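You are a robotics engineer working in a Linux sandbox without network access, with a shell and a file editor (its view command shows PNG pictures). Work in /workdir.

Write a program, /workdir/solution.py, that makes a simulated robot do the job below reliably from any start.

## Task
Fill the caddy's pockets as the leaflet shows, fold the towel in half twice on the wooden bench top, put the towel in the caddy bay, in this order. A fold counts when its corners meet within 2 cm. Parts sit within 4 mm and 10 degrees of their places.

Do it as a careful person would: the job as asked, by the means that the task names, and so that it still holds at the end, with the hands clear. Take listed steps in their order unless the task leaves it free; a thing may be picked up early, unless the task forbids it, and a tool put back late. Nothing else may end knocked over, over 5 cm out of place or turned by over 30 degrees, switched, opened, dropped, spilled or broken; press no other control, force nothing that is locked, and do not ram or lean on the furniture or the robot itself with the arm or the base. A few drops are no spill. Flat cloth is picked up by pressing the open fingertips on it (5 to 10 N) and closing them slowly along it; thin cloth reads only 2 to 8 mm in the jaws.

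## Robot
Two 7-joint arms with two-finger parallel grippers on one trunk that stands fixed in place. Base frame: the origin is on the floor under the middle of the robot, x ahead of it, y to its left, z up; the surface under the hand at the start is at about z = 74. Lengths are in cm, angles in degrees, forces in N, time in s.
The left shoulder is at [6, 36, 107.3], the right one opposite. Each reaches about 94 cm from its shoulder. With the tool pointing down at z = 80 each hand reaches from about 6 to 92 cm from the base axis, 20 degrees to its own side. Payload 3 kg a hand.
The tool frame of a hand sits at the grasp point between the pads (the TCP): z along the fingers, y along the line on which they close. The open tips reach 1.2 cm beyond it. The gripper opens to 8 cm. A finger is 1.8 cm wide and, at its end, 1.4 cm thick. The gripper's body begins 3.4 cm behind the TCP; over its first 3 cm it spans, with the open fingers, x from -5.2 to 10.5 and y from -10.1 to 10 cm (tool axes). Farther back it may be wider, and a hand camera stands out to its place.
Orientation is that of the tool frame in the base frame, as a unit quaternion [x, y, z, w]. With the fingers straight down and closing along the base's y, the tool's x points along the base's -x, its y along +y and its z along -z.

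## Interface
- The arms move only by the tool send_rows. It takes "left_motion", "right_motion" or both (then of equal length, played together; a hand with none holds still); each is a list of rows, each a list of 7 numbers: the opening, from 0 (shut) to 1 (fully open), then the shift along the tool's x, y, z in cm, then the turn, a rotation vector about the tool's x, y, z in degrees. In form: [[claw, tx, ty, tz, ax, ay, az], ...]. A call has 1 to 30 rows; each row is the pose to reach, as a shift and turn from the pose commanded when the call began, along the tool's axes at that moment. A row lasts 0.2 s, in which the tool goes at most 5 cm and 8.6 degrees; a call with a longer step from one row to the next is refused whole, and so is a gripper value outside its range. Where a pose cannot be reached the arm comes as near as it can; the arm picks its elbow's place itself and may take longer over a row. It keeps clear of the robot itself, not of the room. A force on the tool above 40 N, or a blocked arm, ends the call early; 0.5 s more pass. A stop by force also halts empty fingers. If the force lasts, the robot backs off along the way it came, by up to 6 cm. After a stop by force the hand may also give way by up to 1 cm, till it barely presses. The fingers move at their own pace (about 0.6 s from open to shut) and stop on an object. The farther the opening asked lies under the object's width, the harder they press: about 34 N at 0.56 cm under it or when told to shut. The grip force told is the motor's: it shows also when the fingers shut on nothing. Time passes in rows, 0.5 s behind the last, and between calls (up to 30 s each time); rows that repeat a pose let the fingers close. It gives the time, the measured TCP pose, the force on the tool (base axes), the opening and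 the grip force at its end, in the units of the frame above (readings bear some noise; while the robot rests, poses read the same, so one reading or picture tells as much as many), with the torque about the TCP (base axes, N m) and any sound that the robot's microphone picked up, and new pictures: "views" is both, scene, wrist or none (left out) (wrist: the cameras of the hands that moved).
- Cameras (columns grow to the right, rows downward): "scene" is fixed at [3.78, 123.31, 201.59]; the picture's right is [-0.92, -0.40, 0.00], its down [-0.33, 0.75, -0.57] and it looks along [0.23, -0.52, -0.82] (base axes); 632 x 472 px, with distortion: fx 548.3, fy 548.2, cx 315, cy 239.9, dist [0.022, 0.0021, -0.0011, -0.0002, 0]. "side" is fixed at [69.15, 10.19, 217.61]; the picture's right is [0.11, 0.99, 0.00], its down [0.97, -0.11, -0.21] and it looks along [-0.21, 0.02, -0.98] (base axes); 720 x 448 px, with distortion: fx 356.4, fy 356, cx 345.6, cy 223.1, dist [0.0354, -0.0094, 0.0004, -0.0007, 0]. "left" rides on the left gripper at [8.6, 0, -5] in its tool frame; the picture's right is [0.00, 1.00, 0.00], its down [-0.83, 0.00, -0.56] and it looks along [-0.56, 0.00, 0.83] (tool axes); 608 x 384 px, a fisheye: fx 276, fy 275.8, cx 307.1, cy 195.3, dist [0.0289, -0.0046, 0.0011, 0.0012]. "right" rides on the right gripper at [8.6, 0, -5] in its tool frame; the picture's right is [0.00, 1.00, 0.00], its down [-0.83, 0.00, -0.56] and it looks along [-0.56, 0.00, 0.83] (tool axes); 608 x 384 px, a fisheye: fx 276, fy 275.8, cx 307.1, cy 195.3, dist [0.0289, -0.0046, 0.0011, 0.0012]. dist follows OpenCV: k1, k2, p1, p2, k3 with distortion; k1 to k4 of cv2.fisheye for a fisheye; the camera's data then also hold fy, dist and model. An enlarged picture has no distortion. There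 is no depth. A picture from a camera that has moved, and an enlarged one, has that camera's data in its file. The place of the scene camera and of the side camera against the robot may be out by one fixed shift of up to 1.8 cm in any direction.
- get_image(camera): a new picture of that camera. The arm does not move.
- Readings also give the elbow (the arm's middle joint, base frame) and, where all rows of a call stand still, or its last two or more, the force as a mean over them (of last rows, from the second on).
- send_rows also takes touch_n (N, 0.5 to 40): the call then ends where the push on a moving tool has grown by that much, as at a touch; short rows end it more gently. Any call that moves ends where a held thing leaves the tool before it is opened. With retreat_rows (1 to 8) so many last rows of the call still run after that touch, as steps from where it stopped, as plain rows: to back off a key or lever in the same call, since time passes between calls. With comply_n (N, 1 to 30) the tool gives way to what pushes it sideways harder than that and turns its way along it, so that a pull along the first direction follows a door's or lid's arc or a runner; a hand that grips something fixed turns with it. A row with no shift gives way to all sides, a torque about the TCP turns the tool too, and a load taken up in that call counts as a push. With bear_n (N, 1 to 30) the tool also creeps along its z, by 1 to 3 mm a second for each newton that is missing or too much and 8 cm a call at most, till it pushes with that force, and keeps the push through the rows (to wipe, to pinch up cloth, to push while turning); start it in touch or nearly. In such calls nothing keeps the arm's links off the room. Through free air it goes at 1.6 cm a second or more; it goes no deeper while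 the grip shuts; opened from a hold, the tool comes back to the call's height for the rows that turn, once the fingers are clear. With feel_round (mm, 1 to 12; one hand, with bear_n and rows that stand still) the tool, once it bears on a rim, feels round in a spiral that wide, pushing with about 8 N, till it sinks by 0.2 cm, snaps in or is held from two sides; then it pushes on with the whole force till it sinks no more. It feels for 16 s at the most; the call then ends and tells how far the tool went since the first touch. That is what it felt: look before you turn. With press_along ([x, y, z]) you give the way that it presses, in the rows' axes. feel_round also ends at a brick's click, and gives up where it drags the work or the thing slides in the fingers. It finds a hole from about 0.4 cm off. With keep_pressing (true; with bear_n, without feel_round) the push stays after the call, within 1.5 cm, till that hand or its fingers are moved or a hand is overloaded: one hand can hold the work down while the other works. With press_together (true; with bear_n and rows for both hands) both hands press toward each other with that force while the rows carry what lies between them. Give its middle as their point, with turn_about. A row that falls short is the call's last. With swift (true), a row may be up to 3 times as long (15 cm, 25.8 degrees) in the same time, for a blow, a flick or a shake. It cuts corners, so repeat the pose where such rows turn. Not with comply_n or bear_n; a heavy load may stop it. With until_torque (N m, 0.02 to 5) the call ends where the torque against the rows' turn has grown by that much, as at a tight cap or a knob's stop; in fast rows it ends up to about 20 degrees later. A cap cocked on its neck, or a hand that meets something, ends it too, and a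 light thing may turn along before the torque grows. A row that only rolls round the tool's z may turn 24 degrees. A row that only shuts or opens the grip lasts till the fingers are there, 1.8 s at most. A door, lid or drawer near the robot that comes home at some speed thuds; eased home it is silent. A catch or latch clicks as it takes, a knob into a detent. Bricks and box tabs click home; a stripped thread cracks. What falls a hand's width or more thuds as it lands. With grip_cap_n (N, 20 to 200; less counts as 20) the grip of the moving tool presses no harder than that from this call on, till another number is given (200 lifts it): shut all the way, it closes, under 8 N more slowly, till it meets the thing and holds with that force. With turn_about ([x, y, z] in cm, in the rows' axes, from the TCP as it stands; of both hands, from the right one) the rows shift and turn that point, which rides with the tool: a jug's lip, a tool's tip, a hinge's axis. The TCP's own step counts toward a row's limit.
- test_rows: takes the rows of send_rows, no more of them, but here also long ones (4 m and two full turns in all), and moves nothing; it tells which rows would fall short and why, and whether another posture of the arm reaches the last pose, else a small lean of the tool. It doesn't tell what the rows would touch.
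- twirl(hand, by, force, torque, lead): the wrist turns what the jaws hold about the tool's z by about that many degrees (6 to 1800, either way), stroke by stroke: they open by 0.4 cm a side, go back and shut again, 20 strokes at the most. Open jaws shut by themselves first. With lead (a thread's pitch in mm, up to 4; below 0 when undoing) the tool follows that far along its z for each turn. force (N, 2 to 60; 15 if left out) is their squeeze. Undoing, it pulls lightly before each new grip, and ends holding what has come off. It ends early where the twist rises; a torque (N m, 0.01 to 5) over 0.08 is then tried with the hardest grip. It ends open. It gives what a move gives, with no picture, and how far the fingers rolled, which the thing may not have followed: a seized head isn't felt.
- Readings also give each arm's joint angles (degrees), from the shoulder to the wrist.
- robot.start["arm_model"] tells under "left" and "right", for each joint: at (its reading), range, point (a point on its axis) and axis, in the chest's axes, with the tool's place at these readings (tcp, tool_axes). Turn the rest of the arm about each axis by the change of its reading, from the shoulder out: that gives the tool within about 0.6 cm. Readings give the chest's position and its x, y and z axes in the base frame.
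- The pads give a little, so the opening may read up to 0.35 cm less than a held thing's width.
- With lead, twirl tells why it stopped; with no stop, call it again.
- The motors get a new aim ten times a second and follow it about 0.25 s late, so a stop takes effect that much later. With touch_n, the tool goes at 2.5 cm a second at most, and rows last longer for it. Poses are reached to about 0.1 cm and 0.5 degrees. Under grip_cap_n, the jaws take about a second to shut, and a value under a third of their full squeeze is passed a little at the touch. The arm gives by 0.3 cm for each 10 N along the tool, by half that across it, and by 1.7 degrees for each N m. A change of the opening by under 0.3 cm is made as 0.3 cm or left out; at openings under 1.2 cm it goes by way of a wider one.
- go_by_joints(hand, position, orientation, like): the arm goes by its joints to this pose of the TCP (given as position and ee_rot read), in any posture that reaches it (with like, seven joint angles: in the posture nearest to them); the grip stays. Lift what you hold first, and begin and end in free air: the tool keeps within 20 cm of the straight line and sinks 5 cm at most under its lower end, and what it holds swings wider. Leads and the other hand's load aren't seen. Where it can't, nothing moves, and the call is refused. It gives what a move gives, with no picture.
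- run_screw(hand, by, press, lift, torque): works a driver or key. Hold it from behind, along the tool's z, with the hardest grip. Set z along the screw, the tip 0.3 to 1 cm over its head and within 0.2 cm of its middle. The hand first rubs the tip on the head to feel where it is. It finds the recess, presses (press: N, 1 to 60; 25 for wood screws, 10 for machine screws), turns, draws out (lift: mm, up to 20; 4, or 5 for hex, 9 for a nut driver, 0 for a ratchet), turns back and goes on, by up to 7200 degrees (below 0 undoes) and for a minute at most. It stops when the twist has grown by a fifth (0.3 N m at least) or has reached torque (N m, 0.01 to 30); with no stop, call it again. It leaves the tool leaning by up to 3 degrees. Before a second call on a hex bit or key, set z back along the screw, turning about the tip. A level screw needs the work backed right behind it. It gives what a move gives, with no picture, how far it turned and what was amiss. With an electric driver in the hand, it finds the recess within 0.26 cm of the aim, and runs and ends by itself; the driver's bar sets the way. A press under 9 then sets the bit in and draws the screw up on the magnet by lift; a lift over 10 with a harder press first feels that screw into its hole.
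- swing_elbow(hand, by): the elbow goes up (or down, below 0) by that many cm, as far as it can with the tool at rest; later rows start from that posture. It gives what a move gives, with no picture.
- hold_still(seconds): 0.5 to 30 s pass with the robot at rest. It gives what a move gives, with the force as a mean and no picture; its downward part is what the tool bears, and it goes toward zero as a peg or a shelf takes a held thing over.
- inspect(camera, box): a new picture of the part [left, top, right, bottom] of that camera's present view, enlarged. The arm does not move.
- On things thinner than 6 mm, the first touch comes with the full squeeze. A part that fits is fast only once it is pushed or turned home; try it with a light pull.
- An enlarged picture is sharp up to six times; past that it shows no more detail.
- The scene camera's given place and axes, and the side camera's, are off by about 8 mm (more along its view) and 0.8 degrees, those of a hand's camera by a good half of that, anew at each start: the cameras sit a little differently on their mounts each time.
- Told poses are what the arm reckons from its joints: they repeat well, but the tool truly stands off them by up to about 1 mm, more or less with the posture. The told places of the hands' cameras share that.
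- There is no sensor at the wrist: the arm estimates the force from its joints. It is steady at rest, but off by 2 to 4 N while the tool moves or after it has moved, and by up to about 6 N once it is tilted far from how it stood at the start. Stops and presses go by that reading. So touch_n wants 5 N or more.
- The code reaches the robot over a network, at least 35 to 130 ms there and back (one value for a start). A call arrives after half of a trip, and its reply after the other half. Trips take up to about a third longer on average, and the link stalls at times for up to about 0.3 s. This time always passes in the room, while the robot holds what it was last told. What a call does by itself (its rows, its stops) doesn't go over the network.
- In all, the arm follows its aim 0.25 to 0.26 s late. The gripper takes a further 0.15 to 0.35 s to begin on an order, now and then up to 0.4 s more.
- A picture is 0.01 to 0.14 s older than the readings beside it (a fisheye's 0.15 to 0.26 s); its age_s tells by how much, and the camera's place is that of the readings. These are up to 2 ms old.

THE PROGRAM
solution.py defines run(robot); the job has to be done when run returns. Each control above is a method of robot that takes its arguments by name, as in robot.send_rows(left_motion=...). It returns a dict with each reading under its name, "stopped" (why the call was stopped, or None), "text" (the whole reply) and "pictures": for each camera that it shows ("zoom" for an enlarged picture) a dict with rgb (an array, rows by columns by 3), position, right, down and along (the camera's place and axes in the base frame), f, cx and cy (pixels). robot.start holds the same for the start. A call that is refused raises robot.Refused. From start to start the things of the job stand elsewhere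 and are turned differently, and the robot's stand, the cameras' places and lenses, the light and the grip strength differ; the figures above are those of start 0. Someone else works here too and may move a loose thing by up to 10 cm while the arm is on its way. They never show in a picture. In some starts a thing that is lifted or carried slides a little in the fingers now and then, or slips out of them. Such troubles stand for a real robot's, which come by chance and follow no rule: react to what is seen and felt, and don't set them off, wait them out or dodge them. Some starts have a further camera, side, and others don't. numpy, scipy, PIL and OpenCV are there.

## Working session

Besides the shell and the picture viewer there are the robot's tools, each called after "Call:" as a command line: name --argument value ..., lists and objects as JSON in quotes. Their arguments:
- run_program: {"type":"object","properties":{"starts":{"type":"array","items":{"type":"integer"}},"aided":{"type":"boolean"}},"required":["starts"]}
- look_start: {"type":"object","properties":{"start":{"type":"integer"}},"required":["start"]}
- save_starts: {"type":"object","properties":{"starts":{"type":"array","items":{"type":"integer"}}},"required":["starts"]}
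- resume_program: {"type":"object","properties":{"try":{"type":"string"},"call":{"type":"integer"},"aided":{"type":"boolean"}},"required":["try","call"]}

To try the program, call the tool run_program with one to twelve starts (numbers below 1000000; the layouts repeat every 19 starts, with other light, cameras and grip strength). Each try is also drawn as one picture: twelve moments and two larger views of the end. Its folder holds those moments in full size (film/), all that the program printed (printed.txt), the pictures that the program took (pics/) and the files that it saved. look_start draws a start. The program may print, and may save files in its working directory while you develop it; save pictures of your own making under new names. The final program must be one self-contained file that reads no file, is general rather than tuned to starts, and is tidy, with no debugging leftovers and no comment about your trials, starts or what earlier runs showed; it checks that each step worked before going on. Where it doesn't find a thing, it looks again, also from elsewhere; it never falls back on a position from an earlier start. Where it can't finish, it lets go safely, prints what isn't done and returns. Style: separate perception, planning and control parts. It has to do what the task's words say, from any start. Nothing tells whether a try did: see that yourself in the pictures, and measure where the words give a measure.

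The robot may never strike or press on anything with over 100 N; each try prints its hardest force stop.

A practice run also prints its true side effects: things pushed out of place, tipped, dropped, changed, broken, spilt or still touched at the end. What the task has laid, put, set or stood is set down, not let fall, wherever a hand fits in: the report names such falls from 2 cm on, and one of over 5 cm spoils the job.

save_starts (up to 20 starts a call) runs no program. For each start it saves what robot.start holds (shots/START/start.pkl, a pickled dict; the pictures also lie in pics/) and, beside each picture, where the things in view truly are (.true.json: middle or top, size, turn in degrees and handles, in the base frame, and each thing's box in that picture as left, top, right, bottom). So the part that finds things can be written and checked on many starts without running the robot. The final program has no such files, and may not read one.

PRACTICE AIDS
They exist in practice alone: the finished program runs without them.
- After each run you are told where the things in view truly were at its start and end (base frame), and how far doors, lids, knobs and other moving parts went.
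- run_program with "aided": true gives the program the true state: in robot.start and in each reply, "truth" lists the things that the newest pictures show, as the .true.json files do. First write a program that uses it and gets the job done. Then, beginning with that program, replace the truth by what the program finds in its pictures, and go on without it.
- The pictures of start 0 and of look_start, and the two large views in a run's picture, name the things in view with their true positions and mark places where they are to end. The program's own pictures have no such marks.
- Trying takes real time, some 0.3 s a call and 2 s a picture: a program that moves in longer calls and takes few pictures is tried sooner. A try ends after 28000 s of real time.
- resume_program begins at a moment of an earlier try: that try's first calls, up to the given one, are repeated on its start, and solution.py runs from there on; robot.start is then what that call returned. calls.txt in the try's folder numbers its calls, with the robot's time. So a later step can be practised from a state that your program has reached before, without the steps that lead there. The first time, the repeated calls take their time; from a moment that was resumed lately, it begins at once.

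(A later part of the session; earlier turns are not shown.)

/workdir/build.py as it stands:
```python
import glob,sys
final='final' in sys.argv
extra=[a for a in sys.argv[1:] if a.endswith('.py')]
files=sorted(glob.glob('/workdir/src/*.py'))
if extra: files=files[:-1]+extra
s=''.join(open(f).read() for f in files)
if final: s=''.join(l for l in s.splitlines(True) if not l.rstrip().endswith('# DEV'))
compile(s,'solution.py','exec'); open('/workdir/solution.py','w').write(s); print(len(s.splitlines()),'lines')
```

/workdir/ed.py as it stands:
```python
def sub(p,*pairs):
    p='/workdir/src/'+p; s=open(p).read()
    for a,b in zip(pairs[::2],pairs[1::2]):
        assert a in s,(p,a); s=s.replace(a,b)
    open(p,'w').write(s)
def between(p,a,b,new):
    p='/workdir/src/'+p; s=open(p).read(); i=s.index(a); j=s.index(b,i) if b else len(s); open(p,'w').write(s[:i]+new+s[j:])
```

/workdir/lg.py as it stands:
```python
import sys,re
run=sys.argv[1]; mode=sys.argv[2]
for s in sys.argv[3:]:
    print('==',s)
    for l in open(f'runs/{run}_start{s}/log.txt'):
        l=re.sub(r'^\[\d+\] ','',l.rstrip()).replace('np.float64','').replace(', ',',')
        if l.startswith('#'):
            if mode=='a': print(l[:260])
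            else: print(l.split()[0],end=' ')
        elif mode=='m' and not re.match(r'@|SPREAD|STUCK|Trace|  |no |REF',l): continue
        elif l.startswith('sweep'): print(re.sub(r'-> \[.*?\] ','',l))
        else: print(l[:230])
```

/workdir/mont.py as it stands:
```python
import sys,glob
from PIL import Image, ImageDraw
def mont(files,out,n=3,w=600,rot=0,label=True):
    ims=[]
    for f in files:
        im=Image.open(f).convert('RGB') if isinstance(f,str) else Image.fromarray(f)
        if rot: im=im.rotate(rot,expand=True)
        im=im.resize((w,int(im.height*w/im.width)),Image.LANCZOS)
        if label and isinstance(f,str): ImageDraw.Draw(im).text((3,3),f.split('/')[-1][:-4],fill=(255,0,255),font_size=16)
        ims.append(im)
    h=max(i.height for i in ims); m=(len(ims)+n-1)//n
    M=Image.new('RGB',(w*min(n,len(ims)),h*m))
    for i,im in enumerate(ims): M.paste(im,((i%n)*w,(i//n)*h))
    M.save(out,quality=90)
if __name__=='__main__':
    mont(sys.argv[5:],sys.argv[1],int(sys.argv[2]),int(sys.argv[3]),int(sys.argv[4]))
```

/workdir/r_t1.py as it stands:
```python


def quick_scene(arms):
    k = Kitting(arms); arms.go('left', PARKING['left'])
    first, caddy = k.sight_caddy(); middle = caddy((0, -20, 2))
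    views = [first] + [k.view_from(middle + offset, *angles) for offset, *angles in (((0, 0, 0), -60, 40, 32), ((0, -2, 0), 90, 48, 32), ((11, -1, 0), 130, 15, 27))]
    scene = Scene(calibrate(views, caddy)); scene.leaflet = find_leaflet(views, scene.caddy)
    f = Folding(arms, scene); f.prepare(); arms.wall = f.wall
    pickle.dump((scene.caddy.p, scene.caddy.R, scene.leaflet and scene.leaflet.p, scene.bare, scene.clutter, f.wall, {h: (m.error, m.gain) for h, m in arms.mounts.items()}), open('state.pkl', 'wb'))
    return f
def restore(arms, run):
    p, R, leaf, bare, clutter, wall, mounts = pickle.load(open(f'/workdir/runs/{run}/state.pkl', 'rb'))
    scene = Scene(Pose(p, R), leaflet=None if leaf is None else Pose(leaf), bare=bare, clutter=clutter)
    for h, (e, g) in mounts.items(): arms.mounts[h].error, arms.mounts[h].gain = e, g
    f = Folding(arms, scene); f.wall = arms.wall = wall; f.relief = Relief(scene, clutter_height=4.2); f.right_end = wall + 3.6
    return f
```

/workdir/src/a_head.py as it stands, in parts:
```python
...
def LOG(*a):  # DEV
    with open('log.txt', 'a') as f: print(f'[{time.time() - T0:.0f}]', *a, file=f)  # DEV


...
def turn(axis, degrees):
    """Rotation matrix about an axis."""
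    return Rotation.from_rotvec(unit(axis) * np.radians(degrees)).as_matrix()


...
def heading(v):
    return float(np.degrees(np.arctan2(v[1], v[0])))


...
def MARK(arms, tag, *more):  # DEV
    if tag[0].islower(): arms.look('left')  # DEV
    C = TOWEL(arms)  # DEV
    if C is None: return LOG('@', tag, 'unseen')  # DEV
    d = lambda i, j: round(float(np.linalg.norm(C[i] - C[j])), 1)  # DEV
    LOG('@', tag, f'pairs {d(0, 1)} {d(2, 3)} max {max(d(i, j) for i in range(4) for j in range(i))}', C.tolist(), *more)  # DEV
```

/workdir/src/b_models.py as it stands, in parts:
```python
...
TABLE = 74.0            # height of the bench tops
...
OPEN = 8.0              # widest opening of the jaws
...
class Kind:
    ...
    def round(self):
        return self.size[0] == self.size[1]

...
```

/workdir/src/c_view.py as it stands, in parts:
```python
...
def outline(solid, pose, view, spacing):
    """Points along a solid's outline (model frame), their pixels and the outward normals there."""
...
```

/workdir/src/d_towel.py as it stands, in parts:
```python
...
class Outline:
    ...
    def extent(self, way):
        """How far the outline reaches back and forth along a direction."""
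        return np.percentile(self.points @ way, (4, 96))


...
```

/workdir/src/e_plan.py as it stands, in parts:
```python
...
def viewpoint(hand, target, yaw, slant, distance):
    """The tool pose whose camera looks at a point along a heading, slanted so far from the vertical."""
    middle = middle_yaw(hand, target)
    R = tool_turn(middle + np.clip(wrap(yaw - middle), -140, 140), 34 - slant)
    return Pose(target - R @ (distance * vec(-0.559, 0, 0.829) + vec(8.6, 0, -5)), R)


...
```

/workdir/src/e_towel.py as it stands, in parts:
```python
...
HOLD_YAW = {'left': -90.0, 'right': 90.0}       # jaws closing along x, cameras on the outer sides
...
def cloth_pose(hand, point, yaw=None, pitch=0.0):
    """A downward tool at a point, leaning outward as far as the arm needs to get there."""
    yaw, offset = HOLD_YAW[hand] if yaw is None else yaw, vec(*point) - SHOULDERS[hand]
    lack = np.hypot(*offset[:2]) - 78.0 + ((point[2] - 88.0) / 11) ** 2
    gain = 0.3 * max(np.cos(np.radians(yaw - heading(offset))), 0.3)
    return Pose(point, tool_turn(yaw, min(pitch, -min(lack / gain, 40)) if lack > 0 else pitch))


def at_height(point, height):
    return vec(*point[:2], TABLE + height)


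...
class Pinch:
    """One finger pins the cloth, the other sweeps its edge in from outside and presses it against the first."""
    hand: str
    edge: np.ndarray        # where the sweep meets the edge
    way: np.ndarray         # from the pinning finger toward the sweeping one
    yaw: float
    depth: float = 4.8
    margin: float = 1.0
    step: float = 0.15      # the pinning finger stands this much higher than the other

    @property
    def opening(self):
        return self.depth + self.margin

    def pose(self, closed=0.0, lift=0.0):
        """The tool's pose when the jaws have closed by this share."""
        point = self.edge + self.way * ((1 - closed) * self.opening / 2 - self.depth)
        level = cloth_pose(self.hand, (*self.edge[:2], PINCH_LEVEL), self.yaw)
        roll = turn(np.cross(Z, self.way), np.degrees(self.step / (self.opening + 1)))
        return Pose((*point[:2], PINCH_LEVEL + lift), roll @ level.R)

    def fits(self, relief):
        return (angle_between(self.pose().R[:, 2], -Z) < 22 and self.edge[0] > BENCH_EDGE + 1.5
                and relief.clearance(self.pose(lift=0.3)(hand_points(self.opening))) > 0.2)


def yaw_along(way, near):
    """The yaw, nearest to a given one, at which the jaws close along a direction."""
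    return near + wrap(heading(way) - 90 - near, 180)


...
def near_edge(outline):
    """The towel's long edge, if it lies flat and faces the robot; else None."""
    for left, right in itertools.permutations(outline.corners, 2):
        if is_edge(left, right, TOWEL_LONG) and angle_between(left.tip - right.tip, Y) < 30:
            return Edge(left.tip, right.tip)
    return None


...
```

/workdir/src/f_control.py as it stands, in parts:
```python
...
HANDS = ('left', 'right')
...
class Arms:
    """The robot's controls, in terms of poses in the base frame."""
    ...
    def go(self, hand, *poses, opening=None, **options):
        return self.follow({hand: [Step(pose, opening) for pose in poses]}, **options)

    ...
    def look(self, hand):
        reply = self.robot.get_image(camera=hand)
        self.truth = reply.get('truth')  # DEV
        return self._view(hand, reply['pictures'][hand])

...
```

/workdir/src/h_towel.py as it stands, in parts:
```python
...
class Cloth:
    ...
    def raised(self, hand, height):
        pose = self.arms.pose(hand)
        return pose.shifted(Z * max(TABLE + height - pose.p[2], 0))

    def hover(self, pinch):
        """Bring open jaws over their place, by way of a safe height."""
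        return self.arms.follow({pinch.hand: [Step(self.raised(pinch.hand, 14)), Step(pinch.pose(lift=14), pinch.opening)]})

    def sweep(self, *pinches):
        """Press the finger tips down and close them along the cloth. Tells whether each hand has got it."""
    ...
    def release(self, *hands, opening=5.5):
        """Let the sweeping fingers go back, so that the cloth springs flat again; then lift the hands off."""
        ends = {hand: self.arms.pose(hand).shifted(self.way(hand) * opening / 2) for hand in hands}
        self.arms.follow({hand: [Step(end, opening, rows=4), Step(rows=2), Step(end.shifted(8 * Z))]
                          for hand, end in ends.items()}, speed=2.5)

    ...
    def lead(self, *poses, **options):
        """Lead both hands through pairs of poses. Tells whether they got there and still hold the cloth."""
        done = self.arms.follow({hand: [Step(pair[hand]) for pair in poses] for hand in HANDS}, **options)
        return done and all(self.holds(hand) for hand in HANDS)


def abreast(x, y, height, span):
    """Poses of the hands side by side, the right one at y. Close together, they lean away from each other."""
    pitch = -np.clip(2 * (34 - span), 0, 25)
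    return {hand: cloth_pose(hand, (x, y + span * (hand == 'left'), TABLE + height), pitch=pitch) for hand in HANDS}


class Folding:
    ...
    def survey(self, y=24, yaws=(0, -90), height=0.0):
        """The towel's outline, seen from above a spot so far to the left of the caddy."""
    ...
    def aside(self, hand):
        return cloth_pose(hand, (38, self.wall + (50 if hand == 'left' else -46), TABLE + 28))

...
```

View /workdir/v/m.png

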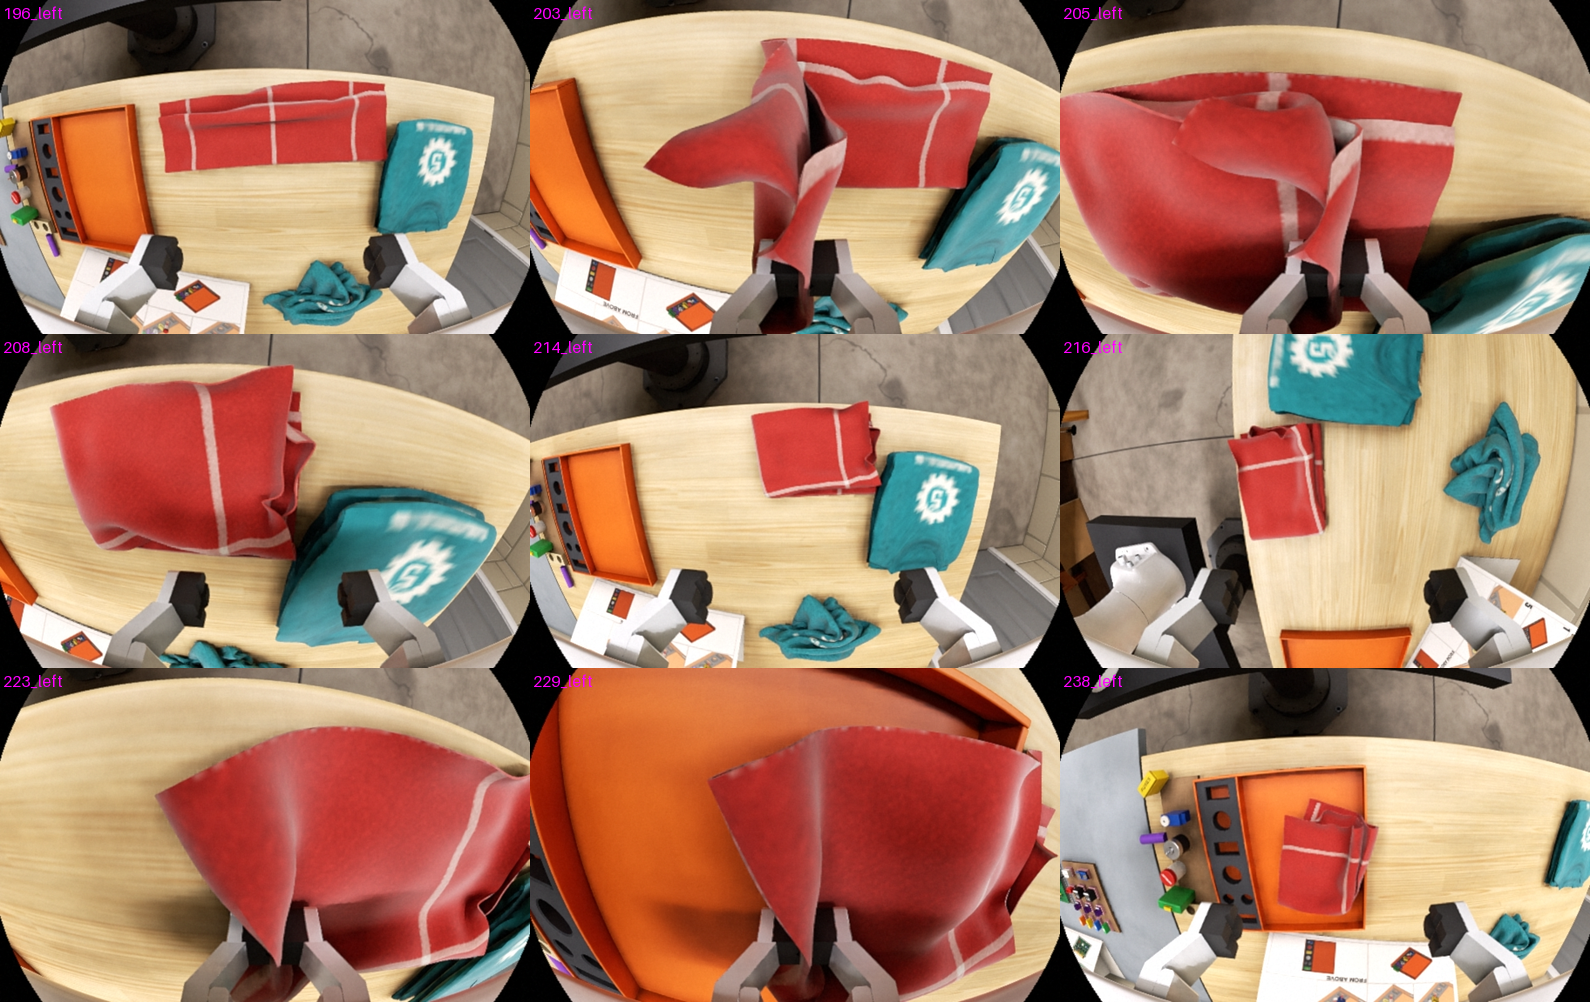

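```bash
cd /workdir
grep -h '^\[[0-9]*\] #\(5\|6\|7\) ' runs/038_start0/log.txt | cut -c1-260; grep -n get_image runs/038_start0/calls.txt | sed -n 12,22p;  grep -h '^\[[0-9]*\] #10 ' runs/038_start4/log.txt | cut -c1-260; grep get_image runs/038_start4/calls.txt | sed -n 18,26p | tr '\n' ';'; sed -n 1,140p src/e_plan.py
```

```text
[232] #5 106.0 [[57.7, 29.4, 79.1], [35.0, 28.6, 74.2], [38.4, 67.8, 74.3], [57.8, 63.8, 74.2]] area 933 [(35.1,28.8 a92 s38/18), (59.7,64.9 a99 s20/21), (38.4,67.3 a91 s21/38)]
[254] #6 119.7 [[60.9, 27.0, 75.6], [35.0, 28.6, 74.2], [38.4, 67.8, 74.3], [58.5, 60.6, 74.2]] area 984 [(35.3,28.9 a90 s39/26), (61.7,26.5 a91 s26/5), (64.0,53.8 a136 s28/4), (56.4,65.6 a129 s9/17), (38.7,67.3 a93 s18/39)]
[259] #7 122.8 [[60.9, 27.0, 75.6], [35.0, 28.6, 74.2], [38.4, 67.8, 74.3], [58.5, 60.6, 74.2]] area 675 [(35.2,28.8 a89 s15/28), (62.6,26.5 a92 s27/5), (63.7,38.9 a167 s4/3)]
26:26 54.1 s get_image
34:34 75.5 s get_image
36:36 77.1 s get_image
38:38 79.2 s get_image
54:54 106.2 s get_image
58:58 116.2 s get_image
60:60 119.8 s get_image
62:62 122.9 s get_image
70:70 142.9 s get_image
72:72 144.5 s get_image
74:74 148.3 s get_image
[375] #10 146.7 [[53.7, 66.0, 74.6], [36.4, 67.0, 74.7], [37.0, 27.5, 74.7], [58.3, 29.2, 74.3]] area 900 [(37.1,27.7 a92 s39/23), (60.6,27.7 a84 s23/39), (58.6,66.8 a86 s39/22), (36.7,66.6 a91 s22/39)]
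61 106.6 s get_image;63 109.0 s get_image;78 133.3 s get_image;82 143.1 s get_image;84 146.8 s get_image;87 153.2 s get_image;88 153.6 s get_image;95 168.4 s get_image;96 168.8 s get_image;

# ======================================================================================
# Planning: free space, grips and moves for the parts
# ======================================================================================

DOWN = turn(Y, 180)
SHOULDERS = {'left': vec(6, 36, 107.3), 'right': vec(6, -36, 107.3)}
WRIST_MIDDLE = {'left': -45.0, 'right': 45.0}      # the yaw, from the arm's own heading, at mid travel
WRIST_TRAVEL = 152.0                               # how far the yaw may go to either side of that


def tool_turn(yaw=0.0, pitch=0.0):
    """A downward tool. At yaw 0 its camera is on the -x side; a positive pitch raises the camera."""
    return turn(Z, yaw) @ turn(Y, pitch) @ DOWN


def middle_yaw(hand, point):
    return heading(point - SHOULDERS[hand]) + WRIST_MIDDLE[hand]


def yaw_and_lean(hand, pose):
    """A tool's yaw, unwound to lie within the wrist's travel, and its lean as a rotation vector."""
    along = pose.R[:, 2]
    upright = turn(np.cross(along, -Z) + 1e-9, angle_between(along, -Z)) @ pose.R
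    middle = middle_yaw(hand, pose.p)
    yaw = middle + wrap(heading(-upright[:, 0]) - middle)
    return yaw, rotvec(tool_turn(yaw).T @ pose.R)


def wrist_strain(hand, pose):
    """0 in the middle of the wrist's travel and 1 at its ends."""
    return abs(yaw_and_lean(hand, pose)[0] - middle_yaw(hand, pose.p)) / WRIST_TRAVEL


def steps_between(hand, start, end, count):
    """Tool poses evenly spaced from one pose (left out) to another, turning the way that the wrist can."""
    (yaw0, lean0), (yaw1, lean1) = yaw_and_lean(hand, start), yaw_and_lean(hand, end)
    return [Pose(start.p + t * (end.p - start.p), tool_turn(yaw0 + t * (yaw1 - yaw0))
                 @ Rotation.from_rotvec(lean0 + t * (lean1 - lean0), degrees=True).as_matrix())
            for t in np.arange(1, count + 1) / count]


def turn_between(hand, start, end):
    (yaw0, lean0), (yaw1, lean1) = yaw_and_lean(hand, start), yaw_and_lean(hand, end)
    return abs(yaw1 - yaw0) + np.linalg.norm(lean1 - lean0)


def viewpoint(hand, target, yaw, slant, distance):
    """The tool pose whose camera looks at a point along a heading, slanted so far from the vertical."""
    middle = middle_yaw(hand, target)
    R = tool_turn(middle + np.clip(wrap(yaw - middle), -140, 140), 34 - slant)
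    return Pose(target - R @ (distance * vec(-0.559, 0, 0.829) + vec(8.6, 0, -5)), R)


def box_surface(low, high, spacing):
    axes = [np.linspace(a, b, int(np.ceil((b - a) / spacing)) + 1) for a, b in zip(low, high)]
    points = np.stack(np.meshgrid(*axes), -1).reshape(-1, 3)
    return points[(np.isclose(points, low) | np.isclose(points, high)).any(1)]


@functools.lru_cache(maxsize=64)
def hand_points(opening):
    """Points on the gripper's surface, closest together at the finger tips."""
    return np.vstack([box_surface(low, high, 0.45 + 0.12 * abs(high[2] - TIP)) for low, high in hand_boxes(opening)])


@functools.lru_cache(maxsize=None)
def part_points(kind):
    return np.vstack([box_surface(s.corners.min(0), s.corners.max(0), 0.6) for s in kind.solids if s.facing is None])


class Relief:
    """The heights of all that stands on the benches, on a fine level grid."""
    STEP = 0.125
    MARGINS = (0.12, 0.25, 0.45, 0.8, 1.3)

    def __init__(self, scene, without=(), clutter_height=7.0):
        self.origin = GROUND[0, 0, :2]
        fine = int(0.5 / self.STEP)
        self.heights = np.float32(TABLE + clutter_height * scene.clutter).repeat(fine, 0).repeat(fine, 1)
        solids = scene.fixtures() + [(s, scene.leaflet) for s in LEAFLET if scene.leaflet]
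        solids += [(s, p.pose) for p in scene.parts if p not in without for s in p.kind.solids if s.facing is None]
        for solid, pose in solids:
            self._add(pose(solid.corners))
        self.swollen = []
        for margin in self.MARGINS:
            size = 2 * int(round(margin / self.STEP)) + 1
            self.swollen.append(cv2.dilate(self.heights, cv2.getStructuringElement(cv2.MORPH_ELLIPSE, (size, size))))

    def _cells(self, points):
        cells = ((points[..., :2] - self.origin) / self.STEP).round().astype(int)
        return np.clip(cells, 0, np.array(self.heights.shape) - 1)

    def _add(self, corners):
        (i0, j0), (i1, j1) = self._cells(corners.min(0)), self._cells(corners.max(0)) + 1
        xy = np.stack(np.mgrid[i0:i1, j0:j1], -1) * self.STEP + self.origin
        sides, faces = ConvexHull(corners[:, :2]).equations, ConvexHull(corners).equations
        faces = np.unique(faces[faces[:, 2] > 0.05].round(4), axis=0)
        top = (-(xy @ faces[:, :2].T + faces[:, 3]) / faces[:, 2]).min(-1)
        inside = (xy @ sides[:, :2].T + sides[:, 2] < 0.02).all(-1)
        self.heights[i0:i1, j0:j1] = np.maximum(self.heights[i0:i1, j0:j1], top * inside)

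    def clearance(self, points):
        """How far some points keep clear as they come down from above; room below counts double."""
        i, j = self._cells(points).T
        best = 0.0
        for margin, heights in zip(self.MARGINS, self.swollen):
            room = 2.0 * (points[:, 2] - heights[i, j]).min()
            best = max(best, min(room, margin))
            if room < margin:
                break
        return best

    def lift_needed(self, points):
        """How far some points must rise to pass over everything with the widest margin."""
        i, j = self._cells(points).T
        return (self.swollen[-1][i, j] - points[:, 2]).max() + 1.0


def flight(hand, start, end, relief, points):
    """The corners of a path that goes straight up, across just high enough, and straight down."""
    count = 2 + int(np.linalg.norm(end.p - start.p) / 1.5 + turn_between(hand, start, end) / 8)
    level = max(pose.p[2] + relief.lift_needed(pose(points)) for pose in [start] + steps_between(hand, start, end, count))
    return [pose.shifted(Z * max(level - pose.p[2], 0)) for pose in (start, end)] + [end]


@dataclass(eq=False)
class Grip:
    """A way of holding a part: the tool's pose in the part's frame."""
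    frame: Pose
    width: float
    cost: float


def pad_contact(kind, frame):
    """How long the patch is in which a pad touches a part, on the worse side."""
    lengths = []
    for side in (-1, 1):
        reach = side * frame.inv()(kind.corners)[:, 1]
```

```bash
cd /workdir && python - <<'E'
from ed import *
sub('e_towel.py','''    step: float = 0.15      # the pinning finger stands this much higher than the other
''','''    step: float = 0.15      # the pinning finger stands this much higher than the other
    travel: float = 1.0     # the sweeping finger's share of the closing
''','''point = self.edge + self.way * ((1 - closed) * self.opening / 2 - self.depth)''','''point = self.edge + self.way * ((0.5 + closed * (0.5 - self.travel)) * self.opening - self.depth)''',
'''def yaw_along(way, near):''','''def ridge_pinch(hand, point, way, yaw, opening):
    """Both fingers stand on the cloth and close evenly, raising a ridge through a point."""
    return Pinch(hand, point, way, yaw_along(way, yaw), depth=opening / 2, margin=opening / 2, step=0.0, travel=0.5)


def yaw_along(way, near):''')
E
cat > r_d1.py <<'E'


def peek(f, point, yaw, slant=50, distance=22):
    f.arms.go('left', f.cloth.raised('left', 12), viewpoint('left', point, yaw, slant, distance), opening=OPEN)
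    f.arms.look('left')
def drape1(f, edge, opening=5.6, mid=14.0, run=15.5, low=2.2, inset=1.6):
    arms, cloth = f.arms, f.cloth
    P = {h: ridge_pinch(h, (edge.left - inset * edge.along if h == 'left' else edge.right + inset * edge.along) + mid * edge.inward, -edge.inward, HOLD_YAW[h], opening) for h in HANDS}
    LOG('fits', [p.fits(f.relief) for p in P.values()])
    for p in P.values(): cloth.hover(p)
    if not cloth.sweep(*P.values()): return False
    span = np.linalg.norm(arms.pose('left').p - arms.pose('right').p)
    hang = 14 - opening / 2 + 1.2
    y = f.wall + 4.3
    cloth.lead({h: cloth.raised(h, 8) for h in HANDS}, abreast(47, y, hang + 4, span), abreast(52, y, hang + 3, span), speed=2.5)
    MARK(arms, 'hang 1'); arms.look('right')
    cloth.lead(abreast(52, y, hang + 0.5, span), abreast(52 - run, y, low, span), speed=1.5)
    MARK(arms, 'held 1', arms.pose('left').p, arms.pose('right').p)
    cloth.release(*HANDS, opening=4.0)
    arms.go('right', cloth.raised('right', 16), f.aside('right'))
    return True
def strip_frame(outline):
    pts = outline.points
    (cx, cy), (a, b), ang = cv2.minAreaRect(np.float32(pts[:, :2]))
    way = turn(Z, ang + (0 if a > b else 90)) @ X
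    way = way * np.sign(way[1] + 1e-9); across = np.cross(way, Z)
    e, g = outline.extent(way), outline.extent(across)
    LOG('rect', np.ptp(e).round(2), np.ptp(g).round(2), 'heading', round(heading(way), 1))
    return at_height(e.mean() * way + g.mean() * across, 0.15), way, across
def drape2(f, opening=5.6, run=21, low=2.6, shift=0.0):
    arms, cloth = f.arms, f.cloth
    o = f.survey(height=0.4); MARK(arms, 'FOLD1')
    c, way, across = strip_frame(o)
    peek(f, c, -90, 55, 30)
    p = ridge_pinch('left', c + shift * across, -way, 0, opening)
    if not (cloth.hover(p) and cloth.sweep(p)): return False
    hang = 19.6 - opening / 2 + 1.2
    at = lambda y, h: cloth_pose('left', (44, f.wall + y, TABLE + h), 0)
    arms.go('left', cloth.raised('left', hang + 4), at(33, hang + 3), speed=2.5)
    MARK(arms, 'hang 2')
    arms.go('left', at(33, hang + 0.5), at(33 - run, low), speed=1.5)
    MARK(arms, 'held 2', arms.pose('left').p)
    cloth.release('left', opening=4.0)
    o = f.survey(height=0.8); MARK(arms, 'FOLD2')
    c, way, across = strip_frame(o)
    peek(f, c, -70, 55, 22); peek(f, c, 90, 55, 22)
    return o
E
cat > r_x.py <<'E'
def run(robot):
    arms = Arms(robot); f = restore(arms, '038_start0')
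    try:
        edge = near_edge(f.survey())
        drape1(f, edge) and drape2(f)
    except Exception: LOG(__import__('traceback').format_exc())
E
cat r_t1.py r_d1.py r_x.py > r_run.py; python build.py r_run.py
```

```text
2276 lines
```

Call:
resume_program --try "038_start0" --call 60 --aided true

```text
start 0: the program ran to its end; ended at 206 s after 39 calls; force stops 0; side effects: none; picture: runs/039_start0/film.png
truly, at the start (base frame, cm): spare servo middle [42.7, -13.2, 77.2], turned -90.0 degrees; grease pot middle [53.1, -10.1, 77.6], turned -118.0 degrees; fuse case middle [38.1, -13.2, 77.3], turned -90.0 degrees; spare motor middle [47.7, -13.2, 78.5], turned -90.0 degrees; purple cell middle [62.9, -11.0, 78.6], turned -90.0 degrees; purple cell middle [62.9, -15.4, 78.6], turned -90.0 degrees; battery pack middle [54.4, -23.1, 75.0], turned -175.0 degrees; towel middle [50.5, 39.5, 76.1], its own corners [[55.9, 37.6, 74.1], [53.2, 50.4, 75.6], [51.2, 48.2, 74.1], [39.9, 30.4, 74.1]], 25% lying open; wooden bench top top [67.5, 37.0, 74.0], turned 90.0 degrees; caddy bay top [50.5, 13.0, 74.6], turned -90.0 degrees; processor module middle [57.1, -52.8, 76.4], turned -90.0 degrees; cube relay middle [62.7, -57.3, 76.9], turned -90.0 degrees; cube relay middle [62.7, -51.1, 76.9], turned -90.0 degrees; module board middle [65.5, -57.3, 75.0], turned -90.0 degrees; driver module middle [68.3, -57.3, 76.6], turned -90.0 degrees; driver module middle [68.3, -51.3, 76.6], turned -90.0 degrees
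truly, at the end (base frame, cm): spare servo middle [42.7, -13.2, 77.2], turned -90.0 degrees; grease pot middle [53.1, -10.1, 77.6], turned -118.0 degrees; fuse case middle [38.1, -13.2, 77.3], turned -90.0 degrees; spare motor middle [47.7, -13.2, 78.5], turned -90.0 degrees; purple cell middle [62.9, -11.0, 78.6], turned -90.0 degrees; purple cell middle [62.9, -15.4, 78.6], turned -90.0 degrees; battery pack middle [54.4, -23.1, 75.0], turned -175.0 degrees; towel middle [42.1, 42.8, 75.0], its own corners [[47.4, 48.6, 74.1], [41.3, 52.7, 75.4], [42.0, 54.5, 74.1], [43.0, 51.9, 78.5]], 26% lying open; wooden bench top top [67.5, 37.0, 74.0], turned 90.0 degrees; caddy bay top [50.5, 13.0, 74.6], turned -90.0 degrees; spares board middle [50.5, -13.2, 75.2], turned -90.0 degrees; pit caddy middle [50.5, 9.0, 75.5], turned -90.0 degrees; pit kit leaflet middle [80.0, 23.4, 87.3], turned -94.0 degrees; processor module middle [57.1, -52.8, 76.4], turned -90.0 degrees; folded team t-shirt middle [48.9, 77.7, 77.1], turned -89.0 degrees; cube relay middle [62.7, -51.1, 76.9], turned -90.0 degrees
```

```bash
cd /workdir; python lg.py 039 a 0; ls runs/039_start0/pics/*.png | tail -14 | tr '\n' ' '; python mont.py v/m.png 4 400 0 $(ls runs/039_start0/pics/*.png | tail -14)
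```

```text
== 0
#0 127.1 [[60.9,27.0,75.6],[35.0,28.6,74.2],[38.4,67.8,74.3],[58.5,60.6,74.2]] area 986 [(35.3,28.9 a89 s38/26),(61.7,26.6 a92 s26/5),(64.0,53.8 a133 s28/3),(56.5,65.5 a131 s8/18),(38.7,67.3 a92 s18/39)]
fits [True,True]
sweep left [52.46 64.46] yaw -95 w0.27 right [49.35 29.25] yaw 85 w0.22
@ hang 1 pairs 5.5 4.9 max 39.8 [[53.5,25.6,78.3],[49.8,25.9,74.2],[50.7,65.2,76.0],[54.9,63.0,77.4]]
@ held 1 pairs 1.9 4.1 max 40.0 [[45.6,25.3,75.9],[46.1,25.6,74.1],[44.7,65.2,74.1],[47.5,63.3,76.5]] [36.49 62.89 76.11] [36.58 27.58 76.29]
#1 161.1 [[45.2,25.2,75.8],[45.8,25.6,74.1],[44.5,65.2,74.1],[47.6,63.3,76.4]] area 453 [(45.2,24.5 a87 s10/34),(46.6,64.7 a100 s2/11),(35.2,64.2 a90 s10/35),(34.7,25.9 a84 s26/10)]
@ FOLD1 pairs 1.8 4.3 max 40.0 [[45.2,25.2,75.8],[45.8,25.6,74.1],[44.5,65.2,74.1],[47.6,63.3,76.4]]
rect 39.03 12.45 heading 89.4
sweep left [41.26 44.89] yaw -1 w0.38
@ hang 2 pairs 6.4 6.1 max 8.5 [[45.9,52.3,75.8],[40.8,55.7,74.1],[41.2,55.6,74.1],[43.7,60.4,77.0]]
@ held 2 pairs 7.3 5.1 max 7.9 [[47.3,48.9,74.1],[41.3,52.9,75.4],[41.9,54.7,74.1],[43.3,52.3,78.4]] [44.15 35.34 76.65]
#2 197.2 [[47.4,48.6,74.1],[41.3,52.7,75.4],[42.0,54.5,74.1],[43.0,51.9,78.5]] area 241 [(40.0,31.8 a88 s18/4),(49.7,34.6 a89 s8/15),(46.1,49.2 a162 s15/2),(41.9,54.4 a90 s5/11),(31.8,48.3 a105 s11/13)]
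@ FOLD2 pairs 7.5 5.2 max 8.0 [[47.4,48.6,74.1],[41.3,52.7,75.4],[42.0,54.5,74.1],[43.0,51.9,78.5]]
rect 20.6 13.0 heading 111.9
runs/039_start0/pics/080_left.png runs/039_start0/pics/082_left.png runs/039_start0/pics/091_left.png runs/039_start0/pics/092_right.png runs/039_start0/pics/094_left.png runs/039_start0/pics/099_left.png runs/039_start0/pics/101_left.png runs/039_start0/pics/104_left.png runs/039_start0/pics/111_left.png runs/039_start0/pics/113_left.png runs/039_start0/pics/117_left.png runs/039_start0/pics/119_left.png runs/039_start0/pics/121_left.png runs/039_start0/pics/124_left.png 
```

View /workdir/v/m.png

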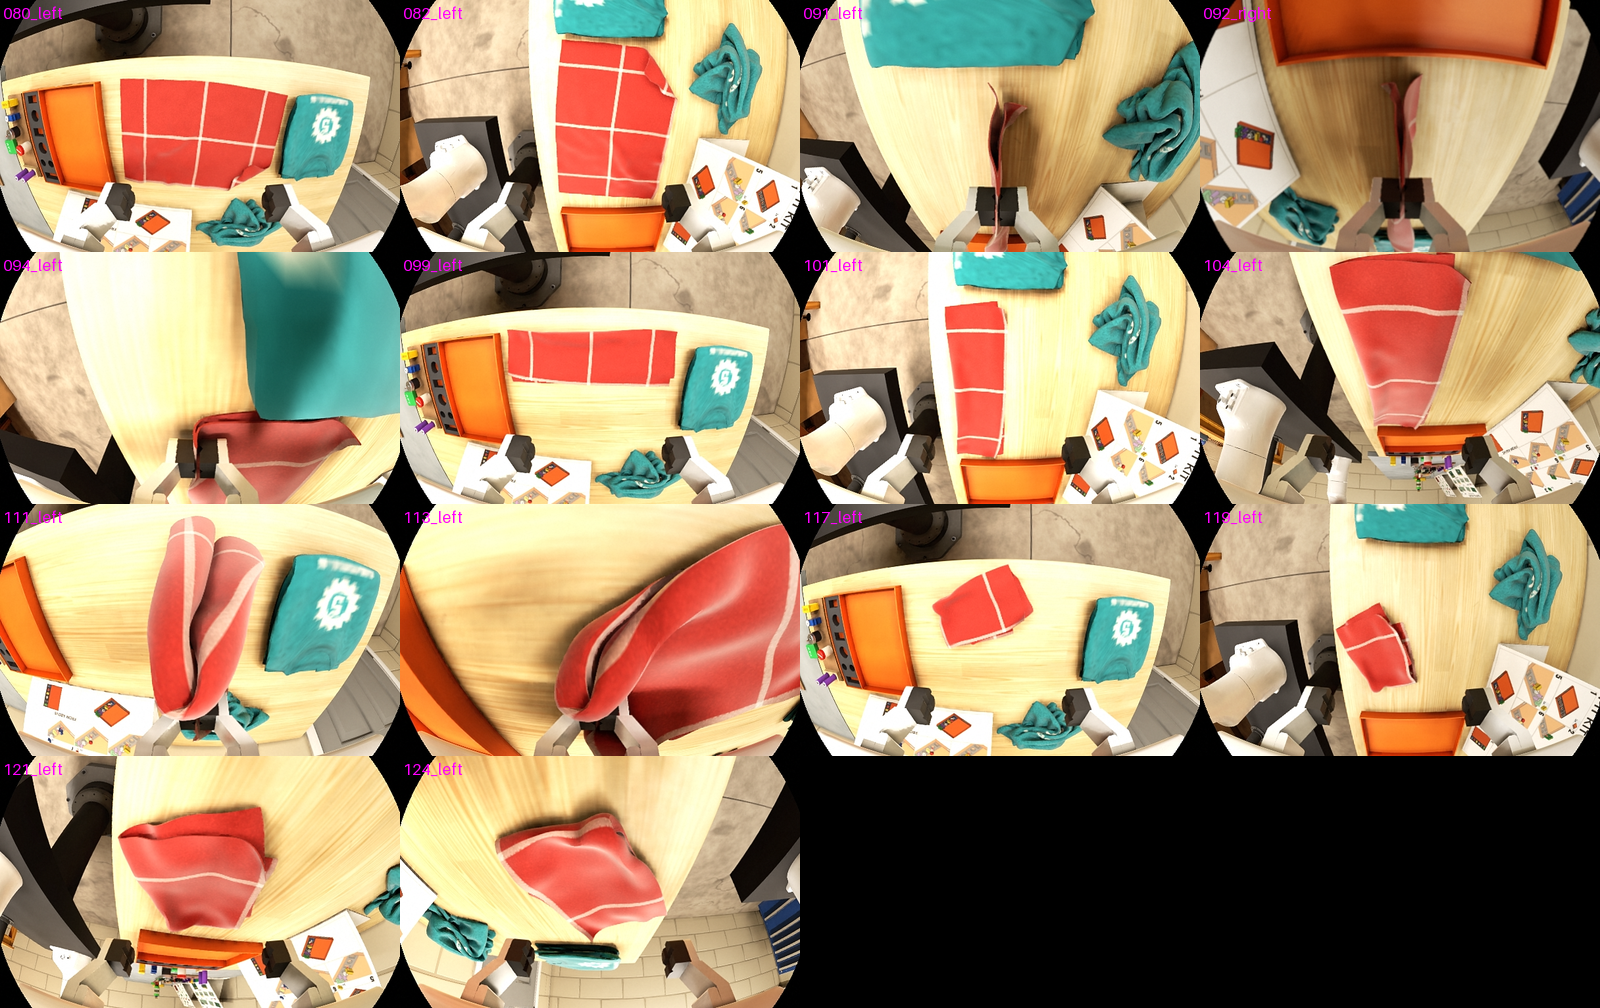

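```bash
cd /workdir && python - <<'E'
s=open('r_d1.py').read()
a=s.index("    cloth.lead({h: cloth.raised(h, 8)"); b=s.index("    MARK(arms, 'held 1'")
s=s[:a]+'''    cloth.lead({h: cloth.raised(h, 8) for h in HANDS}, abreast(44, y, 20, span), abreast(28, y, 20, span), speed=3)
    MARK(arms, 'hang 1', arms.pose('left').p, arms.pose('right').p)
    cloth.lead(abreast(27.5, y, 7, span), abreast(32, y, 3.5, span), abreast(47, y, 3.0, span), abreast(50, y, low, span), speed=2)
'''+s[b:]
s=s.replace("cloth.release(*HANDS, opening=4.0)","cloth.sweeper = {h: -s for h, s in cloth.sweeper.items()}; cloth.release(*HANDS, opening=4.0)")
s=s.replace("peek(f, c, -90, 55, 30)","peek(f, c + 19 * way, -80, 62, 17); peek(f, c - 19 * way, 90, 62, 17)")
s=s.replace("arms.go('left', cloth.raised('left', hang + 4), at(33, hang + 3), speed=2.5)","arms.go('left', cloth.raised('left', hang + 6), at(38, hang + 6), speed=2.5)")
s=s.replace("MARK(arms, 'hang 2')","MARK(arms, 'hang 2', arms.pose('left').p)")
s=s.replace("arms.go('left', at(33, hang + 0.5), at(33 - run, low), speed=1.5)","arms.go('left', at(38, hang + 3.5), at(14, 4), at(8, low), speed=1.5)")
open('r_d1.py','w').write(s)
E
cat r_t1.py r_d1.py r_x.py > r_run.py; python build.py r_run.py
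```

```text
2276 lines
```

Call:
resume_program --try "038_start0" --call 60 --aided true

```text
start 0: the program ran to its end; ended at 217 s after 40 calls; force stops 0; side effects: none; picture: runs/040_start0/film.png
truly, at the start (base frame, cm): spare servo middle [42.7, -13.2, 77.2], turned -90.0 degrees; grease pot middle [53.1, -10.1, 77.6], turned -118.0 degrees; fuse case middle [38.1, -13.2, 77.3], turned -90.0 degrees; spare motor middle [47.7, -13.2, 78.5], turned -90.0 degrees; purple cell middle [62.9, -11.0, 78.6], turned -90.0 degrees; purple cell middle [62.9, -15.4, 78.6], turned -90.0 degrees; battery pack middle [54.4, -23.1, 75.0], turned -175.0 degrees; towel middle [50.5, 39.5, 76.1], its own corners [[55.9, 37.6, 74.1], [53.2, 50.4, 75.6], [51.2, 48.2, 74.1], [39.9, 30.4, 74.1]], 25% lying open; wooden bench top top [67.5, 37.0, 74.0], turned 90.0 degrees; caddy bay top [50.5, 13.0, 74.6], turned -90.0 degrees; processor module middle [57.1, -52.8, 76.4], turned -90.0 degrees; cube relay middle [62.7, -57.3, 76.9], turned -90.0 degrees; cube relay middle [62.7, -51.1, 76.9], turned -90.0 degrees; module board middle [65.5, -57.3, 75.0], turned -90.0 degrees; driver module middle [68.3, -57.3, 76.6], turned -90.0 degrees; driver module middle [68.3, -51.3, 76.6], turned -90.0 degrees
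truly, at the end (base frame, cm): spare servo middle [42.7, -13.2, 77.2], turned -90.0 degrees; grease pot middle [53.1, -10.1, 77.6], turned -118.0 degrees; fuse case middle [38.1, -13.2, 77.3], turned -90.0 degrees; spare motor middle [47.7, -13.2, 78.5], turned -90.0 degrees; purple cell middle [62.9, -11.0, 78.6], turned -90.0 degrees; purple cell middle [62.9, -15.4, 78.6], turned -90.0 degrees; battery pack middle [54.4, -23.1, 75.0], turned -175.0 degrees; towel middle [43.3, 38.3, 75.0], its own corners [[39.1, 47.8, 74.1], [37.7, 43.0, 74.1], [35.3, 48.0, 74.3], [38.2, 48.0, 74.2]], 26% lying open; wooden bench top top [67.5, 37.0, 74.0], turned 90.0 degrees; caddy bay top [50.5, 13.0, 74.6], turned -90.0 degrees; pit caddy middle [50.5, 9.0, 75.5], turned -90.0 degrees; spares board middle [50.5, -13.2, 75.2], turned -90.0 degrees; pit kit leaflet middle [80.0, 23.4, 87.3], turned -94.0 degrees; processor module middle [57.1, -52.8, 76.4], turned -90.0 degrees
```

```bash
cd /workdir; python lg.py 040 a 0; python mont.py v/m.png 4 400 0 $(ls runs/040_start0/pics/*.png | tail -12)
```

```text
== 0
#0 127.0 [[60.9,27.0,75.6],[35.0,28.6,74.2],[38.4,67.8,74.3],[58.5,60.6,74.2]] area 983 [(35.4,29.1 a90 s38/26),(61.6,26.4 a90 s26/5),(64.2,54.3 a130 s28/4),(56.6,65.6 a128 s9/18),(38.8,67.3 a91 s18/38)]
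fits [True,True]
sweep left [52.57 64.5 ] yaw -95 w0.25 right [49.46 29.44] yaw 85 w0.24
@ hang 1 pairs 5.4 4.8 max 40.0 [[30.9,25.3,83.6],[28.6,25.9,78.7],[27.2,65.0,80.6],[31.4,63.3,82.2]] [27.96 62.72 93.7 ] [28.07 27.5  93.69]
@ held 1 pairs 4.4 1.4 max 40.7 [[40.4,24.9,74.1],[36.1,25.9,74.1],[38.2,65.5,74.3],[38.5,64.1,74.1]] [49.97 62.76 76.19] [49.84 27.62 76.19]
#1 165.3 [[40.7,24.9,74.1],[36.4,25.9,74.1],[38.4,65.5,74.3],[38.8,64.1,74.1]] area 515 [(36.8,27.2 a107 s38/4),(51.7,26.2 a90 s5/9),(51.7,63.9 a84 s24/13),(38.5,64.9 a90 s13/37)]
@ FOLD1 pairs 4.4 1.5 max 40.7 [[40.7,24.9,74.1],[36.4,25.9,74.1],[38.4,65.5,74.3],[38.8,64.1,74.1]]
rect 39.01 14.85 heading 90.3
sweep left [44.05 45.1 ] yaw 0 w0.34
@ hang 2 pairs 4.8 3.0 max 5.2 [[39.4,60.9,78.4],[39.6,56.4,80.1],[36.8,60.5,78.7],[39.7,61.0,78.4]] [44.06 61.21 97.96]
@ held 2 pairs 5.0 2.9 max 5.5 [[39.1,48.4,74.1],[37.8,43.6,74.1],[35.4,48.6,74.3],[38.3,48.6,74.2]] [43.84 31.25 76.66]
#2 206.7 [[39.1,47.8,74.1],[37.7,43.0,74.1],[35.3,48.0,74.3],[38.2,48.0,74.2]] area 236 [(38.0,29.1 a100 s9/11),(49.2,29.8 a90 s11/19),(48.6,48.4 a92 s18/12),(36.1,47.6 a95 s12/18)]
@ FOLD2 pairs 5.0 2.9 max 5.5 [[39.1,47.8,74.1],[37.7,43.0,74.1],[35.3,48.0,74.3],[38.2,48.0,74.2]]
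rect 18.9 12.62 heading 92.8
```

View /workdir/v/m.png

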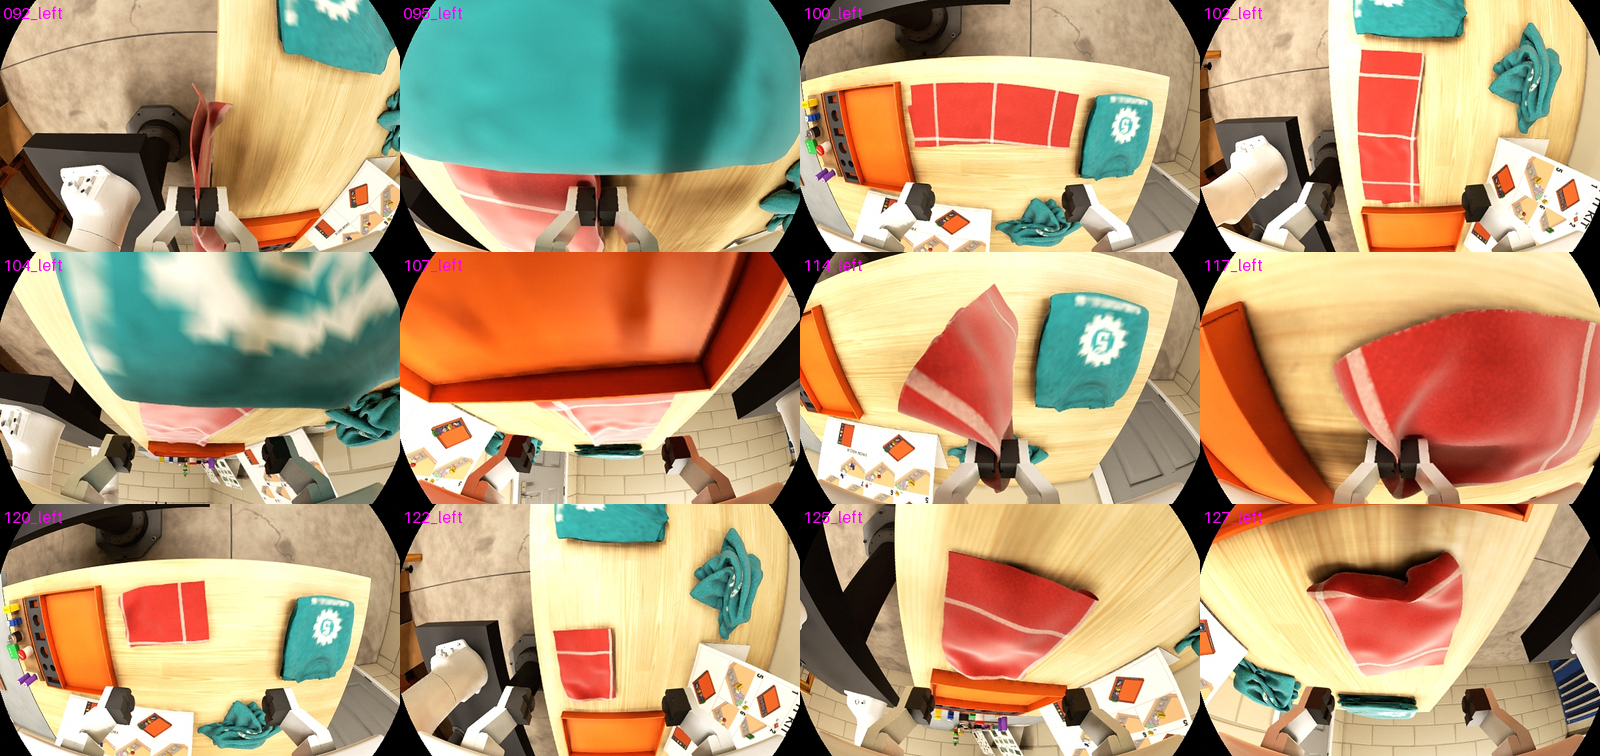

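```bash
cd /workdir && python - <<'E'
import glob,re,numpy as np,ast
for f in sorted(glob.glob('runs/03[5-9]_*/log.txt')):
    C=[np.array(ast.literal_eval(m)) for m in re.findall(r'\[\[[-\d., ]+\], \[[-\d., ]+\], \[[-\d., ]+\], \[[-\d., ]+\]\]',open(f).read())]
    C=np.array([c for c in C if c.shape==(4,3)])
    if not len(C): continue
    d=lambda i,j: np.sort(np.linalg.norm(C[:,i]-C[:,j],axis=1))[::-1][:3].round(1)
    print(f[5:-8],len(C),'short',np.sort(np.r_[d(0,1),d(2,3)])[::-1][:4],'long',np.sort(np.r_[d(1,2),d(0,3)])[::-1][:4])
E
```

```text
035_start0 34 short [26.4 26.4 26.3 24.4] long [36.7 36.7 36.2 35. ]
035_start14 21 short [24.2 24.2 23.6 10.2] long [39.1 39.1 39.1 35.7]
035_start4 59 short [23.4 23.4 23.  23. ] long [38.8 38.8 38.6 38.6]
035_start9 49 short [25.4 25.4 22.8 22.8] long [37.7 37.7 37.4 37.3]
037_start1 1 short [21.7 18.8] long [39.5 36.6]
038_start0 69 short [26.  26.  23.3 23.2] long [39.3 39.3 39.3 36.7]
038_start1 64 short [24.6 24.6 24.6 22.9] long [39.  39.  39.  38.3]
038_start10 87 short [27.3 27.3 27.3 22.1] long [39.2 39.1 39.1 37.7]
038_start14 113 short [26.9 26.9 25.9 25.1] long [38.2 38.2 38.2 37.9]
038_start4 44 short [26.4 26.4 23.4 21.7] long [40.  40.  39.5 39.5]
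038_start9 62 short [25.1 25.1 24.5 24. ] long [36.  36.  35.3 29.4]
039_start0 9 short [26.  21.4  7.5  7.5] long [39.6 39.6 39.6 38.2]
```

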